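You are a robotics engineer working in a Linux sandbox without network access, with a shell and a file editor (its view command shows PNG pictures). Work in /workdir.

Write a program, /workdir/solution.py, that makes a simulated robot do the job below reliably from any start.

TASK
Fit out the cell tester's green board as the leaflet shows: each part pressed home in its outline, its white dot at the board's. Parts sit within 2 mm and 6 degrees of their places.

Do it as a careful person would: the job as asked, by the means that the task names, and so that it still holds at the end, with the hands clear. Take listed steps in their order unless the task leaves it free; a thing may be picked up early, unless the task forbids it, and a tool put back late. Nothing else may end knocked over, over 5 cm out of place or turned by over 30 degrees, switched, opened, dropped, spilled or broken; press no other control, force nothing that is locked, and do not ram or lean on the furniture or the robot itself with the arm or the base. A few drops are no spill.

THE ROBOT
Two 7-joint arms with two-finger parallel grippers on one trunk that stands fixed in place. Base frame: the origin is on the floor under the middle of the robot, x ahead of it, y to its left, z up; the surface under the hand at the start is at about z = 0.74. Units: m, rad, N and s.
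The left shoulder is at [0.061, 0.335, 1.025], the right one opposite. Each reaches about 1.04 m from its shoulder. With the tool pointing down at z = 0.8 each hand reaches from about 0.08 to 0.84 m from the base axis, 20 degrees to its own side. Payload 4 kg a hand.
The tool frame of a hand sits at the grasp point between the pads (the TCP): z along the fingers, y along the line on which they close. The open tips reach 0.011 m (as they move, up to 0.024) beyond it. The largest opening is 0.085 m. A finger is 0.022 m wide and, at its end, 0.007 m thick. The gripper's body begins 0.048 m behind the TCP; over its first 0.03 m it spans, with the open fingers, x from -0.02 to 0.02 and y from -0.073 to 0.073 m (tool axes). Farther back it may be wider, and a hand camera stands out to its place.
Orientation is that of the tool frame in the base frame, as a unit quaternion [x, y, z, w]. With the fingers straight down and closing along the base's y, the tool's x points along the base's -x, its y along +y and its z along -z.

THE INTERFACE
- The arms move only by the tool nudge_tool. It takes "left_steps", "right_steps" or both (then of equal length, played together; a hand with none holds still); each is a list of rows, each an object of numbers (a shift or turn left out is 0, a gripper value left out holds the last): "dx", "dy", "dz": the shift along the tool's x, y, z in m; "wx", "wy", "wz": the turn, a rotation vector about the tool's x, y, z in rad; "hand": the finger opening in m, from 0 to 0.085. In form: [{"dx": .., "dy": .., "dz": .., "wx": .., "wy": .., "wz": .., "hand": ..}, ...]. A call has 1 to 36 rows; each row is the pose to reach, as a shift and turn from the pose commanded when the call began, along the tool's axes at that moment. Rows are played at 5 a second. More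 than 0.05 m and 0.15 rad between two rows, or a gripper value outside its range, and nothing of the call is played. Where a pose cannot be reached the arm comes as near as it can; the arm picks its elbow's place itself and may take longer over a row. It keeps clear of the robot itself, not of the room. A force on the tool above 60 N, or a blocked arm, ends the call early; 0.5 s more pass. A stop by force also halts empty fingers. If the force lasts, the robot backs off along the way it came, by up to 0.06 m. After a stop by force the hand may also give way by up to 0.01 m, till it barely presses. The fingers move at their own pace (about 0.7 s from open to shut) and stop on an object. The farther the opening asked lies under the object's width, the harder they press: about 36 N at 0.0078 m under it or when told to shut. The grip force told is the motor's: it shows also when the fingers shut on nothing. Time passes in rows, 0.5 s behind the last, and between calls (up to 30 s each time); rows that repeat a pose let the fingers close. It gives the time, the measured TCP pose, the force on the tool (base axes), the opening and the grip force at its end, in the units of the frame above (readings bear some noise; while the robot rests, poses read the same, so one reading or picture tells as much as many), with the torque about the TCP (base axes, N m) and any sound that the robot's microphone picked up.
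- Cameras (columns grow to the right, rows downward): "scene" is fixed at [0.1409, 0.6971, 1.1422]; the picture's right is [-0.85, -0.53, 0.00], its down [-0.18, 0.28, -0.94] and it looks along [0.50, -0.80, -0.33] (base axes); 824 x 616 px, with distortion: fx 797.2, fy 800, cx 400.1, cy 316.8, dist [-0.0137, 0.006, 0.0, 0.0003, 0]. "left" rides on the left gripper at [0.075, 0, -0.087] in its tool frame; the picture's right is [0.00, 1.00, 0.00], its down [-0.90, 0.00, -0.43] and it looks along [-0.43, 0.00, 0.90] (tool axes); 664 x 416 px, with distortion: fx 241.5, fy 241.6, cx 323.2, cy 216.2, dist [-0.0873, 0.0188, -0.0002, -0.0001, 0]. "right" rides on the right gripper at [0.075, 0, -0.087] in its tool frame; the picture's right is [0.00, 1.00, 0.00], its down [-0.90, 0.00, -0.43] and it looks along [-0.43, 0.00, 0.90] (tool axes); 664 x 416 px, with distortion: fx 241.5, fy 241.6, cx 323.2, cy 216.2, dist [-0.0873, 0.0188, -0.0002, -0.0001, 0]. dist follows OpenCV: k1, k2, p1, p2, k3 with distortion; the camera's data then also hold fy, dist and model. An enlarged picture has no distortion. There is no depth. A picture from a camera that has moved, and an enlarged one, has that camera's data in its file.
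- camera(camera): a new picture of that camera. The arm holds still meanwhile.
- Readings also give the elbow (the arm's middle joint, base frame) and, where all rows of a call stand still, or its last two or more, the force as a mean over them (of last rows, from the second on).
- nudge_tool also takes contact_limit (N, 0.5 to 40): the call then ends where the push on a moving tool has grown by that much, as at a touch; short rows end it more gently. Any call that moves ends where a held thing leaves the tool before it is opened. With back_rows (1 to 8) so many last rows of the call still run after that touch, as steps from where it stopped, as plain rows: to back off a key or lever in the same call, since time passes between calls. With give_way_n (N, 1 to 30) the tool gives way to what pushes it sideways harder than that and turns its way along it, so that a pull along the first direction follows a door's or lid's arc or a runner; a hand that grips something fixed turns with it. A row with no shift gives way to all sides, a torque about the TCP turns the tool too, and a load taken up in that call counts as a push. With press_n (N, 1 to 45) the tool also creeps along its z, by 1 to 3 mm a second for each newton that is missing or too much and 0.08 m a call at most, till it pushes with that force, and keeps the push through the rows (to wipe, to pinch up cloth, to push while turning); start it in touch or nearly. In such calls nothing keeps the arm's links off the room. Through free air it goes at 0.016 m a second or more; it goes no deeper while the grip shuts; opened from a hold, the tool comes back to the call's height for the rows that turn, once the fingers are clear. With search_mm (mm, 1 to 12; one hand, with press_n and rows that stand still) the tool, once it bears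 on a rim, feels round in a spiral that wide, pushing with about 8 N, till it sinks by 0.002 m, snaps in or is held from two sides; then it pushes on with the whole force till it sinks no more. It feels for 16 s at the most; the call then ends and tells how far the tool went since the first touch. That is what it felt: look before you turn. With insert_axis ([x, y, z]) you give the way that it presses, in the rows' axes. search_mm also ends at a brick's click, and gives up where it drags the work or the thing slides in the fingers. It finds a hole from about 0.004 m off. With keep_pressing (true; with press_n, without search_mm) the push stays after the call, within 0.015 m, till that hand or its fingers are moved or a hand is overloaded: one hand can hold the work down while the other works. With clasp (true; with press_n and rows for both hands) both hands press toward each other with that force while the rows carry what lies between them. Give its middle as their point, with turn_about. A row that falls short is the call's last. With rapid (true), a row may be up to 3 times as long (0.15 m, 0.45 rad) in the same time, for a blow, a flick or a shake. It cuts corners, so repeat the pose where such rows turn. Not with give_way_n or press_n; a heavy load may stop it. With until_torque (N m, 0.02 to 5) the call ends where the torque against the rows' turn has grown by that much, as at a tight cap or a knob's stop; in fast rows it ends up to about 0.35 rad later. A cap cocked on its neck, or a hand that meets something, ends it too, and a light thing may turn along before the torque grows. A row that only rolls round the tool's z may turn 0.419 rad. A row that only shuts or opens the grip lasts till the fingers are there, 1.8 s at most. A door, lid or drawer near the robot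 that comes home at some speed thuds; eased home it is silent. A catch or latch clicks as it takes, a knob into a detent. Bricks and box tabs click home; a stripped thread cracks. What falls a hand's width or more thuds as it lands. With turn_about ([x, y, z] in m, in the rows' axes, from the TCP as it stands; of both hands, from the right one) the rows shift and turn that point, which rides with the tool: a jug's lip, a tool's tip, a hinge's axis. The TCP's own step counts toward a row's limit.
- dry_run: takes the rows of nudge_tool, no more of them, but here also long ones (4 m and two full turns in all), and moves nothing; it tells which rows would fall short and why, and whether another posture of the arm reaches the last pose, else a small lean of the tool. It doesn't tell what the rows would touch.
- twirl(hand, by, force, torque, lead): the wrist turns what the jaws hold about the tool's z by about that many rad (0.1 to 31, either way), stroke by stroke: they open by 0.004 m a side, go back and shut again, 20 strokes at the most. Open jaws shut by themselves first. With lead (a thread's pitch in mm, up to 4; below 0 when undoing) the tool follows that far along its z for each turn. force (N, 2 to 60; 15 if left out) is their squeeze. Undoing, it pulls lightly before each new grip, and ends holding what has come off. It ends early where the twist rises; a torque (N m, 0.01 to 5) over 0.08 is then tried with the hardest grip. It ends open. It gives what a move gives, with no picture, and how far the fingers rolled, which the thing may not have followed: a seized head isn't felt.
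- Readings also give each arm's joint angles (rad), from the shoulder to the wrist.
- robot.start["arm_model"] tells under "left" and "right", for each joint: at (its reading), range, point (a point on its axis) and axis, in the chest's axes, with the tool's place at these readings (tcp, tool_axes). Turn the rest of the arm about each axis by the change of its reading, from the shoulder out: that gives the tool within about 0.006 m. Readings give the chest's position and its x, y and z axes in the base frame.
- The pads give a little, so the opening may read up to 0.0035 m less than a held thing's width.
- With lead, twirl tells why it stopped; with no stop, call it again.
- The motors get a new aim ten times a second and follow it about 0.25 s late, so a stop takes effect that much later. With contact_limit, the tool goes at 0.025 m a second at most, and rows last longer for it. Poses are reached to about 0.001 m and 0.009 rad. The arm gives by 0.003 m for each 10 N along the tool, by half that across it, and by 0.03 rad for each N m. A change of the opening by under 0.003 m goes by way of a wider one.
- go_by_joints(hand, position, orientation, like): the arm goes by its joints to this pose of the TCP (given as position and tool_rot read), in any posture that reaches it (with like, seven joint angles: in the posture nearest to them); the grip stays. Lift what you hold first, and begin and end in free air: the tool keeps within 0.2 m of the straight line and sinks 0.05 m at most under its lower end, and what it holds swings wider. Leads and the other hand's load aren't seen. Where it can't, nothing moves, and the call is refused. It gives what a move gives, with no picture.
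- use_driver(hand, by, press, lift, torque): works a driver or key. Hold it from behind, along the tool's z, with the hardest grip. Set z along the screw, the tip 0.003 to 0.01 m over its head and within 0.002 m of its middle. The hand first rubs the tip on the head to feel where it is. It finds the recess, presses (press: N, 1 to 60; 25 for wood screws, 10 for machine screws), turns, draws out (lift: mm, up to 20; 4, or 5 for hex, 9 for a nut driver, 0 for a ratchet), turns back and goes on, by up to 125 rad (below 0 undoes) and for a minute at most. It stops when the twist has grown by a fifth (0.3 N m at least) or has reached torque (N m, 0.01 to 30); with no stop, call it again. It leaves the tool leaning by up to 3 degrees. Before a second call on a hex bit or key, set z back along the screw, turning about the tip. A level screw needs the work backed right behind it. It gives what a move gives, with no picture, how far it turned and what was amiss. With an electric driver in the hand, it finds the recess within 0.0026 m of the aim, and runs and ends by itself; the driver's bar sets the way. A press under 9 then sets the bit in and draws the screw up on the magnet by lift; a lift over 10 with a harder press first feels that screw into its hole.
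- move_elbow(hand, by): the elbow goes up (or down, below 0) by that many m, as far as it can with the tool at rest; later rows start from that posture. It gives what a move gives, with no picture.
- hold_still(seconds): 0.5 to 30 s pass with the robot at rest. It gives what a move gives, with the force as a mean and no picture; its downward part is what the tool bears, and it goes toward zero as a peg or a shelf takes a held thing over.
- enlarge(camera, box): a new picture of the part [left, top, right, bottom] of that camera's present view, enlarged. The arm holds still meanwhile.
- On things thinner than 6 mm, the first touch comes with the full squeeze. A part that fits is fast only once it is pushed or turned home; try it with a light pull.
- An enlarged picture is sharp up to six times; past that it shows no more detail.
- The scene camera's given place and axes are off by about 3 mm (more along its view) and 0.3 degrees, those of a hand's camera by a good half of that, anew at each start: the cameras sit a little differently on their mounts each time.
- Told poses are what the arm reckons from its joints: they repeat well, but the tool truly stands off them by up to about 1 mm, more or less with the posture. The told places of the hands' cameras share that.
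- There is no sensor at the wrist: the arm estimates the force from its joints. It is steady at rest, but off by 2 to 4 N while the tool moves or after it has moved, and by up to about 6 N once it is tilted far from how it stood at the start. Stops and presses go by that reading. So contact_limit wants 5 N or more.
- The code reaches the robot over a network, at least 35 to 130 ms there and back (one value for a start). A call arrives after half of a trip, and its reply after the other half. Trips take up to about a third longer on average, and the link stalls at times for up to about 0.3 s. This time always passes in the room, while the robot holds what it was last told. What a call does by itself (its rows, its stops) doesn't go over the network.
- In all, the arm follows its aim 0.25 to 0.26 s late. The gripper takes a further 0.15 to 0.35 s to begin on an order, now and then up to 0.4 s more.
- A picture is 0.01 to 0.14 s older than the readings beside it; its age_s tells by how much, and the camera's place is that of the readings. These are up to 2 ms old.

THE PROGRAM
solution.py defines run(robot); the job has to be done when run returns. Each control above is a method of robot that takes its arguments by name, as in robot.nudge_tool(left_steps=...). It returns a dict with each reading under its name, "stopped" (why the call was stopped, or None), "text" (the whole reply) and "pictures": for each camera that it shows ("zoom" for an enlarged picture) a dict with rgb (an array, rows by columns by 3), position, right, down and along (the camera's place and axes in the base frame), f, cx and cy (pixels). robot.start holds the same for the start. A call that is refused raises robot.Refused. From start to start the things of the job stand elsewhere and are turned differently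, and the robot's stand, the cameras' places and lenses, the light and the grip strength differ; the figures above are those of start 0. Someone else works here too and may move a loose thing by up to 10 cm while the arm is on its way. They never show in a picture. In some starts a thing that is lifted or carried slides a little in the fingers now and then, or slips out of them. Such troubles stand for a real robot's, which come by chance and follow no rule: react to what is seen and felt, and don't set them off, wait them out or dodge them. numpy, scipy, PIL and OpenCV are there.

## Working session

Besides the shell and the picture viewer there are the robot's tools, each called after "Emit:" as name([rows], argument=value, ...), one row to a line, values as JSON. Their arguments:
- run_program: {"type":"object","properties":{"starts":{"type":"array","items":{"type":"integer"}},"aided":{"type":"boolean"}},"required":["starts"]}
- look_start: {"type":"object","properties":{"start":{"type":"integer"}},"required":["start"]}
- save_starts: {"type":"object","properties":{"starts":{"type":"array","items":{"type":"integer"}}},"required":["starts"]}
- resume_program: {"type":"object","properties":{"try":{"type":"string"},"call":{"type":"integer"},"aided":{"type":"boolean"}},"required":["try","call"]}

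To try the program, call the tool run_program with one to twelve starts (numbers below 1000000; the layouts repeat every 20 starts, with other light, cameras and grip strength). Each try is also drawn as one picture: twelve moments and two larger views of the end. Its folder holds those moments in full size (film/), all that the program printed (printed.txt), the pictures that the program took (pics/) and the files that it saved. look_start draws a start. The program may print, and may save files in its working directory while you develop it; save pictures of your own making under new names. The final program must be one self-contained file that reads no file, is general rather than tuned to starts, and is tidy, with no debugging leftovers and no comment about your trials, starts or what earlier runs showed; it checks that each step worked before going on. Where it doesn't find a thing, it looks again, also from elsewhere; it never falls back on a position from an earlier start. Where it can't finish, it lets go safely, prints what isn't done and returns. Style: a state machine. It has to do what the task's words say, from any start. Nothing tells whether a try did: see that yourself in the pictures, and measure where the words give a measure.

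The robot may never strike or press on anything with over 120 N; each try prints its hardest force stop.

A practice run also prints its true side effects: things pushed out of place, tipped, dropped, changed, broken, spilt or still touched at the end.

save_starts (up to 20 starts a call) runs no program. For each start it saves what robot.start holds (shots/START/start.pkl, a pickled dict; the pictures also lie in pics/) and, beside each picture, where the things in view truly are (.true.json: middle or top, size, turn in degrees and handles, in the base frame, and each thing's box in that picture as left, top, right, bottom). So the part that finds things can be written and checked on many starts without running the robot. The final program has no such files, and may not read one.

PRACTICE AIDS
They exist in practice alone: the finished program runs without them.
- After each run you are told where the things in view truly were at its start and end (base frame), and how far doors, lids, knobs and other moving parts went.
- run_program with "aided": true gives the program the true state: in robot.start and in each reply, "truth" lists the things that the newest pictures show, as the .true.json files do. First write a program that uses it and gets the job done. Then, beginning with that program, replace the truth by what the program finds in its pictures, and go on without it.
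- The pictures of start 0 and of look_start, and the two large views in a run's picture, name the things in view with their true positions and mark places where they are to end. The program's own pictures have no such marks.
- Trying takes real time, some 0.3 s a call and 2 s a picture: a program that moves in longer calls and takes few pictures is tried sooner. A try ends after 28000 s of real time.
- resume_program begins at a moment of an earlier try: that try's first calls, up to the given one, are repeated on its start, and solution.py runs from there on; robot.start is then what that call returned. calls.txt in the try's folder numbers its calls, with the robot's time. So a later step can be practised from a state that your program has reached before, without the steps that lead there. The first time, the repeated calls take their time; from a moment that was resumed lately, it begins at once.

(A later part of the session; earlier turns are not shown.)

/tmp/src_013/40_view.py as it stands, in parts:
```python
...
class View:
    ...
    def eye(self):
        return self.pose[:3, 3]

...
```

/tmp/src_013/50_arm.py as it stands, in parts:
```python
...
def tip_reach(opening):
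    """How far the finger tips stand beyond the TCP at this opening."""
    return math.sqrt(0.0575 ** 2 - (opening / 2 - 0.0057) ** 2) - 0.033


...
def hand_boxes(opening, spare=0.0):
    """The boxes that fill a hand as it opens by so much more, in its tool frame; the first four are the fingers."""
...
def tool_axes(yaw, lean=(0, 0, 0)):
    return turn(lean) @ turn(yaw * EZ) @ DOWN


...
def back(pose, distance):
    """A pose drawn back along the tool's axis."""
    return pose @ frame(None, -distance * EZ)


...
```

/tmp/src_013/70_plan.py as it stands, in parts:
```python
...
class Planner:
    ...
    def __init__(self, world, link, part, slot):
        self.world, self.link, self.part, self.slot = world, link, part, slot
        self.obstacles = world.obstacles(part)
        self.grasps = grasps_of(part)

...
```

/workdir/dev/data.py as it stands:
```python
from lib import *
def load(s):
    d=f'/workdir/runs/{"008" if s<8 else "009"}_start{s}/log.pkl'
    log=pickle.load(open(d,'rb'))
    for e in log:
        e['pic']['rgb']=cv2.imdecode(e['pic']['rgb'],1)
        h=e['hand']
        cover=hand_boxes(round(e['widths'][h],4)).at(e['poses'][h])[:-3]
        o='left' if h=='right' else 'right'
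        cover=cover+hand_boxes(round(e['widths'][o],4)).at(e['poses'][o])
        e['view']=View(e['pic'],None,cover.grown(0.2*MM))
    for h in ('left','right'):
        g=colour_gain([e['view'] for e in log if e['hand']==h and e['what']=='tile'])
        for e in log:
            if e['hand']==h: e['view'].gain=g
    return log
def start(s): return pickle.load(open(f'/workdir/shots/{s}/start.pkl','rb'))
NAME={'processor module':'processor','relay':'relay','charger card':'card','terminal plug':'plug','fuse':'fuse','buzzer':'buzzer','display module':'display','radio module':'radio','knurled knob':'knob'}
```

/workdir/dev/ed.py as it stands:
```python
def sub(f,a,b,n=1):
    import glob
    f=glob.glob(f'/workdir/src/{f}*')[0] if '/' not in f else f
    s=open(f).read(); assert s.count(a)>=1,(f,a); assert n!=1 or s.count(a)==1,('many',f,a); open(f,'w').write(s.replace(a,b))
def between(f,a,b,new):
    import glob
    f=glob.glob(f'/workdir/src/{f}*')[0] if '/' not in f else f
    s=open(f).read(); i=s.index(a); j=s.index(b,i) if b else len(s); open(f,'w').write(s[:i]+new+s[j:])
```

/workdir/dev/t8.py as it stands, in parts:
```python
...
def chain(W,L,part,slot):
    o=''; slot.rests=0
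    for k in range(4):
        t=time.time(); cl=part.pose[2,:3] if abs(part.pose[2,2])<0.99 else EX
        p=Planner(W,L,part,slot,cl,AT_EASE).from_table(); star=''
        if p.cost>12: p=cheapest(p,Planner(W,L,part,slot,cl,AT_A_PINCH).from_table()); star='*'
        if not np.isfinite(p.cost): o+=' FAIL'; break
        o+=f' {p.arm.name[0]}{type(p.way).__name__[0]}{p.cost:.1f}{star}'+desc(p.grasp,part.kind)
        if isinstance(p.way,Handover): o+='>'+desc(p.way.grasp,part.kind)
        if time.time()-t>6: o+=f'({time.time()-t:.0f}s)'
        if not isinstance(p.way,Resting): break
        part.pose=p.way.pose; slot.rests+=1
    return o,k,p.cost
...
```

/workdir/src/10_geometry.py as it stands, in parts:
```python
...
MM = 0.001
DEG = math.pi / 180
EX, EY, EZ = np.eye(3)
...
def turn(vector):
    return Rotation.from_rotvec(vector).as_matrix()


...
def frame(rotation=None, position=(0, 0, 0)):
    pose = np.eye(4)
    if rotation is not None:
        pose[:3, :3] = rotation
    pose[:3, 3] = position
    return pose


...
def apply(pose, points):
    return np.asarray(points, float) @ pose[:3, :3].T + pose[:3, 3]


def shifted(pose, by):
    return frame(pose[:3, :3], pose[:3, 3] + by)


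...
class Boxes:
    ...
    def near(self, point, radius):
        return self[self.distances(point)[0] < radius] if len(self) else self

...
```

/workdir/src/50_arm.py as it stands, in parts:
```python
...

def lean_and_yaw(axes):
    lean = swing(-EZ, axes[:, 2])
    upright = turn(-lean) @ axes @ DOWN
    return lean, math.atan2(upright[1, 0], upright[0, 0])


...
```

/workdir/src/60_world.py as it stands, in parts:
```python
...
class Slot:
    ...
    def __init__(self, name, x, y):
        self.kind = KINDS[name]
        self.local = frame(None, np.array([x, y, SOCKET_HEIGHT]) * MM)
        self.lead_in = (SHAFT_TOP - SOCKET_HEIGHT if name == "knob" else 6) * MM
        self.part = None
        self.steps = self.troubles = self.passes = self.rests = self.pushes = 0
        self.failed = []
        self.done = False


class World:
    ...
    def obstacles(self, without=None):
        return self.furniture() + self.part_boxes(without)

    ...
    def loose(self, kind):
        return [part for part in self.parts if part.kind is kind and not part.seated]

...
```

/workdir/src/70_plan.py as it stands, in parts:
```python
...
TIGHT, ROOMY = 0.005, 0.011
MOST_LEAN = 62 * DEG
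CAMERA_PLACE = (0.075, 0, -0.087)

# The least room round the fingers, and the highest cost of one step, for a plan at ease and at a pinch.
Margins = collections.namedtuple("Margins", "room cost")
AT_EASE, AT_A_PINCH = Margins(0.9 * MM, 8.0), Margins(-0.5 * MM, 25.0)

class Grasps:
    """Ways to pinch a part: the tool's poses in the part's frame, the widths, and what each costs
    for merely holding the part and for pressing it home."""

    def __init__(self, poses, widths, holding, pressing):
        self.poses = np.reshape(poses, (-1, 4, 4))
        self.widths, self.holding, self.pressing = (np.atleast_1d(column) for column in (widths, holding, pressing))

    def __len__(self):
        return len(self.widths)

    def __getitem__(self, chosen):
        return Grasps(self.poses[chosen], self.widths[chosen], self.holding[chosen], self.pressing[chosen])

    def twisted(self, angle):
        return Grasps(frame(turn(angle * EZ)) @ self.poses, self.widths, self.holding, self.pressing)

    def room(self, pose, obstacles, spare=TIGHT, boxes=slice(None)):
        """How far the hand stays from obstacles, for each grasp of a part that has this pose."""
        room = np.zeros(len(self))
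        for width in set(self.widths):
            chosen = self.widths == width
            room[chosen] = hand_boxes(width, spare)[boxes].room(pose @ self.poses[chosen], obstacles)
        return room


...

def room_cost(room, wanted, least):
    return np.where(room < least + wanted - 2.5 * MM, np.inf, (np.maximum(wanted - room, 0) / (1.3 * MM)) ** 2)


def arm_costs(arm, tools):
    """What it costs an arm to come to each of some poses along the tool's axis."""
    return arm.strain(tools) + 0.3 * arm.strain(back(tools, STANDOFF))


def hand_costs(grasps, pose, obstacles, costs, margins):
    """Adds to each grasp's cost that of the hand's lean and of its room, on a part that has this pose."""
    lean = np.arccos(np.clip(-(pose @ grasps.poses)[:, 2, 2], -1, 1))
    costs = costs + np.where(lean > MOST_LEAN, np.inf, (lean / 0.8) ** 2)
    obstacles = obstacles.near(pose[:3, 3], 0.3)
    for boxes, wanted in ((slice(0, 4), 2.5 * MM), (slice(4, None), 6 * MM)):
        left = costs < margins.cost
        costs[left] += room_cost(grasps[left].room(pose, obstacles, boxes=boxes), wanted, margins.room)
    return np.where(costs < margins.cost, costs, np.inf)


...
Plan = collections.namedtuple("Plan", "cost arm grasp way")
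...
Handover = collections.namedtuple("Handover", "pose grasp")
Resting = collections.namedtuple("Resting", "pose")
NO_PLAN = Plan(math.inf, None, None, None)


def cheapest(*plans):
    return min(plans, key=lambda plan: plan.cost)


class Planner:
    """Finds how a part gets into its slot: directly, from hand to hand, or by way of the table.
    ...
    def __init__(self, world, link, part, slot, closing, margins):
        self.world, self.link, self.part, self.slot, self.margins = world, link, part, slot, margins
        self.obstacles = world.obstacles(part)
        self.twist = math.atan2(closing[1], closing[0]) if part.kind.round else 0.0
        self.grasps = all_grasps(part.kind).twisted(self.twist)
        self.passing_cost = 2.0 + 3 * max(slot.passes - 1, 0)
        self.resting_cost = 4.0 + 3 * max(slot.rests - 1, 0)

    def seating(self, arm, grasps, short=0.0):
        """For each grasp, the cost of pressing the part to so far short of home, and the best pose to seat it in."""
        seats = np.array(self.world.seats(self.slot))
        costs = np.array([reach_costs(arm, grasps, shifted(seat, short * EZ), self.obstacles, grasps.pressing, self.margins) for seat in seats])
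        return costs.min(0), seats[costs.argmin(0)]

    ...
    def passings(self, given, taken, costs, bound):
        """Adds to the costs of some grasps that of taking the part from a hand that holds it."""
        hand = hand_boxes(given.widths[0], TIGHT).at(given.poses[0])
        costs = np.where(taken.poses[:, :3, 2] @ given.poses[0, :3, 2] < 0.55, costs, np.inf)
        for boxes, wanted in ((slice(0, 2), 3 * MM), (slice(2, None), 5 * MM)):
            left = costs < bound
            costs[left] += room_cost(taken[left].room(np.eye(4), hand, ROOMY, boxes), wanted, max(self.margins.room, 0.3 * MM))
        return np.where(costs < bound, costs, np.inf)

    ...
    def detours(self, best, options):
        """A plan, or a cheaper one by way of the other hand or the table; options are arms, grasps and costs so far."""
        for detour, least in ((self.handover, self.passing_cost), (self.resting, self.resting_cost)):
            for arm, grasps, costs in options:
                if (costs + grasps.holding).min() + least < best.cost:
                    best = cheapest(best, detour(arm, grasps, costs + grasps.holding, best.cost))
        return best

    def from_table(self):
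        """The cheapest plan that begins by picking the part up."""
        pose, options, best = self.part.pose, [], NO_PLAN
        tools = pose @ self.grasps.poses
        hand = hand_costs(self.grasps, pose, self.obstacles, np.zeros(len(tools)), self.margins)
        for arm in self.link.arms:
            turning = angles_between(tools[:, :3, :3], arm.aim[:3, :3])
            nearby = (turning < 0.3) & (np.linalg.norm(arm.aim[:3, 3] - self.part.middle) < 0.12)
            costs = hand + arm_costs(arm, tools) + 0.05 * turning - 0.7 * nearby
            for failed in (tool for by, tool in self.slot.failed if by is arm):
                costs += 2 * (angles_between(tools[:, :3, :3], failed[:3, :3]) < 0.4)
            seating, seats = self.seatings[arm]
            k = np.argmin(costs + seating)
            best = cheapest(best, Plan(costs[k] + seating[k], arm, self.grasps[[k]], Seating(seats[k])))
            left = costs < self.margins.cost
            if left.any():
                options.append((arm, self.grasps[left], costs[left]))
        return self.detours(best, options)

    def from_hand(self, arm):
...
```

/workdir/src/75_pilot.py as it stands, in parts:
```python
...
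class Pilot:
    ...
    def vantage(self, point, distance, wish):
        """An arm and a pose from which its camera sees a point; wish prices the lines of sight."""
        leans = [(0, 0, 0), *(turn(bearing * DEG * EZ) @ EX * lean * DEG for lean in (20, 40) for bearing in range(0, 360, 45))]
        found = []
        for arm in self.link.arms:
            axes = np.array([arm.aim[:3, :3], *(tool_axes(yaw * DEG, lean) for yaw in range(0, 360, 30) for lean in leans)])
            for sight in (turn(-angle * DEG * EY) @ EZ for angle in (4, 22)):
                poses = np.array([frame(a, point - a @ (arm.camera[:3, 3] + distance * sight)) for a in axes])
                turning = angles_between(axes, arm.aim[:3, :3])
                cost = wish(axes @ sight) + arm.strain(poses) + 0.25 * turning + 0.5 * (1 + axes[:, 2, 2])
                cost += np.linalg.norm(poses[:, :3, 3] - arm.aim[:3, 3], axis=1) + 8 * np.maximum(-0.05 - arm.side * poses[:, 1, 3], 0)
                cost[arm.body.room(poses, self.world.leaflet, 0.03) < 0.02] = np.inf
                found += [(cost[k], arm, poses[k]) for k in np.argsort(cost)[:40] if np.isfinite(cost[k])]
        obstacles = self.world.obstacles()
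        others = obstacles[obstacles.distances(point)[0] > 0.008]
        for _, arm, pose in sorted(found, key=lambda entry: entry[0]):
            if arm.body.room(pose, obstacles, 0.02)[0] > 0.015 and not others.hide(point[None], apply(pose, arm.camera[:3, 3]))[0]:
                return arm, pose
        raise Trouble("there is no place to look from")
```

View /workdir/v/s.png

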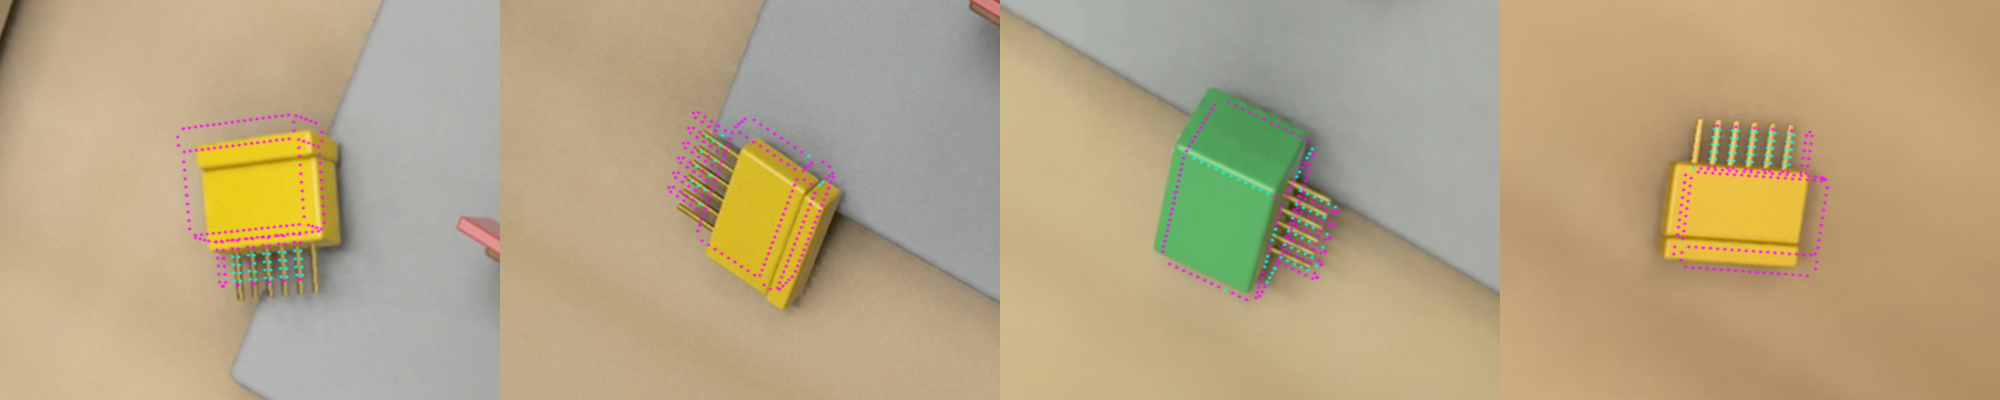

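```bash
cd /workdir; python3 - <<'E'
import sys,re; sys.path.insert(0,'dev')
from ed import *
between('70','# The least room round','class Grasps','MOST_COST = 25.0\n\n\n')
sub('70','''CAMERA_PLACE = (0.075, 0, -0.087)

''','''CAMERA_PLACE = (0.075, 0, -0.087)
''')
between('70','def room_cost','def arm_costs','''def room_cost(lack):
    """What it costs to have so much less room than is wanted."""
    lack = np.maximum(lack / MM, 0)
    return np.where(lack > 3, np.inf, (lack / 1.3) ** 2 + 3 * np.maximum(lack - 1.7, 0))


''')
s=open('src/70_plan.py').read()
s=s.replace(', self.margins)',')').replace(', margins)',')').replace('self.margins.cost','MOST_COST').replace('margins.cost','MOST_COST')
s=s.replace('room_cost(grasps[left].room(pose, obstacles, boxes=boxes), wanted, margins.room)','room_cost(wanted - grasps[left].room(pose, obstacles, boxes=boxes))')
s=s.replace('room_cost(taken[left].room(np.eye(4), hand, ROOMY, boxes), wanted, max(self.margins.room, 0.3 * MM))','room_cost(wanted - taken[left].room(np.eye(4), hand, ROOMY, boxes))')
s=s.replace('self.world, self.link, self.part, self.slot, self.margins = world, link, part, slot, margins','self.world, self.link, self.part, self.slot = world, link, part, slot')
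s=s.replace('''Resting = collections.namedtuple("Resting", "pose")
''','''Resting = collections.namedtuple("Resting", "pose")
Shove = collections.namedtuple("Shove", "start stroke")
''')
s=s.replace('''    def from_table(self):
        """The cheapest plan that begins by picking the part up."""
''','''    def shove(self):
        """The cheapest plan in which shut fingers slide the part away from what it leans on."""
        part, hand, best = self.part, hand_boxes(0.0), NO_PLAN
        corners = apply(part.pose, part.kind.corners)
        things = self.obstacles[1:].near(part.middle, 0.2)
        things = things[things.corners()[..., 2].max(1) > corners[:, 2].min() + 1.5 * MM]
        for bearing in np.arange(0, 360, 20) * DEG:
            way = turn(bearing * EZ) @ EY
            room = part.kind.boxes.room([shifted(part.pose, slide * MM * way) for slide in (0, 4, 8, 12, 16)], things)
            if room.min() < room[0] - 0.5 * MM or room[-1] < 2 * MM:
                continue
            behind = (part.middle - corners) @ way
            top = corners[behind > behind.max() - 5 * MM, 2].max()
            tip = (part.middle - (behind.max() + 0.017) * way) * (1, 1, 0)
            for yaw, lean, height in itertools.product((bearing, bearing + math.pi), SLIGHT_LEANS, top - np.array([2.5, 4, 6, 9]) * MM):
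                start = back(frame(tool_axes(yaw, lean), tip + height * EZ), tip_reach(0.0))
                cost = 15 + 3 * self.slot.shoves + 2 * np.linalg.norm(lean) - 200 * room[-1] - 300 * (top - height)
                cost, k = min((cost + arm_costs(arm, start), k) for k, arm in enumerate(self.link.arms))
                if cost < best.cost:
                    cost += room_cost(2.5 * MM - hand.room([shifted(start, slide * way) for slide in (0, 0.012, 0.024)], self.obstacles).min())
                    best = cheapest(best, Plan(cost, self.link.arms[k], None, Shove(start, 0.024 * way)))
        return best

    def from_table(self):
        """The cheapest plan for a part that lies loose."""
''')
s=s.replace('''        return self.detours(best, options)
''','''        best = self.detours(best, options)
        return cheapest(best, self.shove()) if best.cost > 14 else best
''')
open('src/70_plan.py','w').write(s)
sub('50','''def lean_and_yaw''','''def leans(angle):
    return [turn(bearing * DEG * EZ) @ EX * angle * DEG for bearing in range(0, 360, 45)]


SLIGHT_LEANS = [np.zeros(3), *leans(20)]


def lean_and_yaw''')
sub('75','''        leans = [(0, 0, 0), *(turn(bearing * DEG * EZ) @ EX * lean * DEG for lean in (20, 40) for bearing in range(0, 360, 45))]
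''','')
sub('75','for lean in leans)])','for lean in SLIGHT_LEANS + leans(40))])')
sub('60','self.passes = self.rests = self.pushes = 0','self.passes = self.rests = self.shoves = self.pushes = 0')
between('dev/t8.py',"        p=Planner(W,L,part,slot,cl,AT_EASE)","        if not np.isfinite","        p=Planner(W,L,part,slot,cl).from_table(); star=''\n        if isinstance(p.way,Shove): return o+f' shove{p.cost:.1f} {p.way.stroke*1e3} h{(apply(p.way.start,tip_reach(0)*EZ)[2]-W.level)*1e3:.1f} {time.time()-t:.1f}s',1,0\n")
E
grep -n margins src/70_plan.py; export OMP_NUM_THREADS=1 OPENBLAS_NUM_THREADS=1; (python3 dev/t8.py 0,1,5,10,11 > /tmp/a.txt 2>&1 &  python3 dev/t8.py 14,15,16,17,8 > /tmp/b.txt 2>&1; wait); tail -qn5 /tmp/a.txt /tmp/b.txt
```

```text
0 12s disp rR4.1y0 rS0.1x0 | rela rH9.8x90>x30 | fuse lH10.7x75>x15
1 16s proc lR4.6x15 lS0.5x0 | radi rR4.7y30 lS0.1x0 | plug lH4.7x75>x15 | plug rH4.1x75>x15 | buzz lR13.4x90 lS9.1x30 | fuse rH10.8x75>x15
5 12s radi rR6.0x15 rS1.0x15 | card rS5.1x45 | card rS4.1x30 | rela rS4.8x15 | plug lH4.7x105>x15 | fuse lH10.8x75>x15
10 9s plug rH4.0x75>x15 | fuse lH11.4x75>x15
11 11s plug rH5.4x75>x15 | fuse shove11.8 [ -8.21 -22.55   0.  ] h8.3 0.7s
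14 11s proc lR4.5y0 lS0.5x0 | plug shove11.1 [15.43 18.39  0.  ] h12.4 0.6s | plug rH4.7x90>x0 | fuse lH11.1x75>x15
15 11s disp rR4.1y0 rS0.1x0 | plug lH4.8x105>x15 | plug lH4.0x75>x15 | fuse rS12.2x30
16 11s plug rH4.2x75>x15 | plug rH8.1x90>x0 | fuse lH6.9x90>x0
17 10s plug lH4.4x75>x0 | plug rH4.9x105>x15 | fuse shove11.8 [23.64  4.17  0.  ] h9.0 0.6s
8 15s rela lR4.6x15 rS0.2y0 | plug lH4.8x90>x0 | knob rH7.2y90>y0 | fuse lH10.7x75>x15
```

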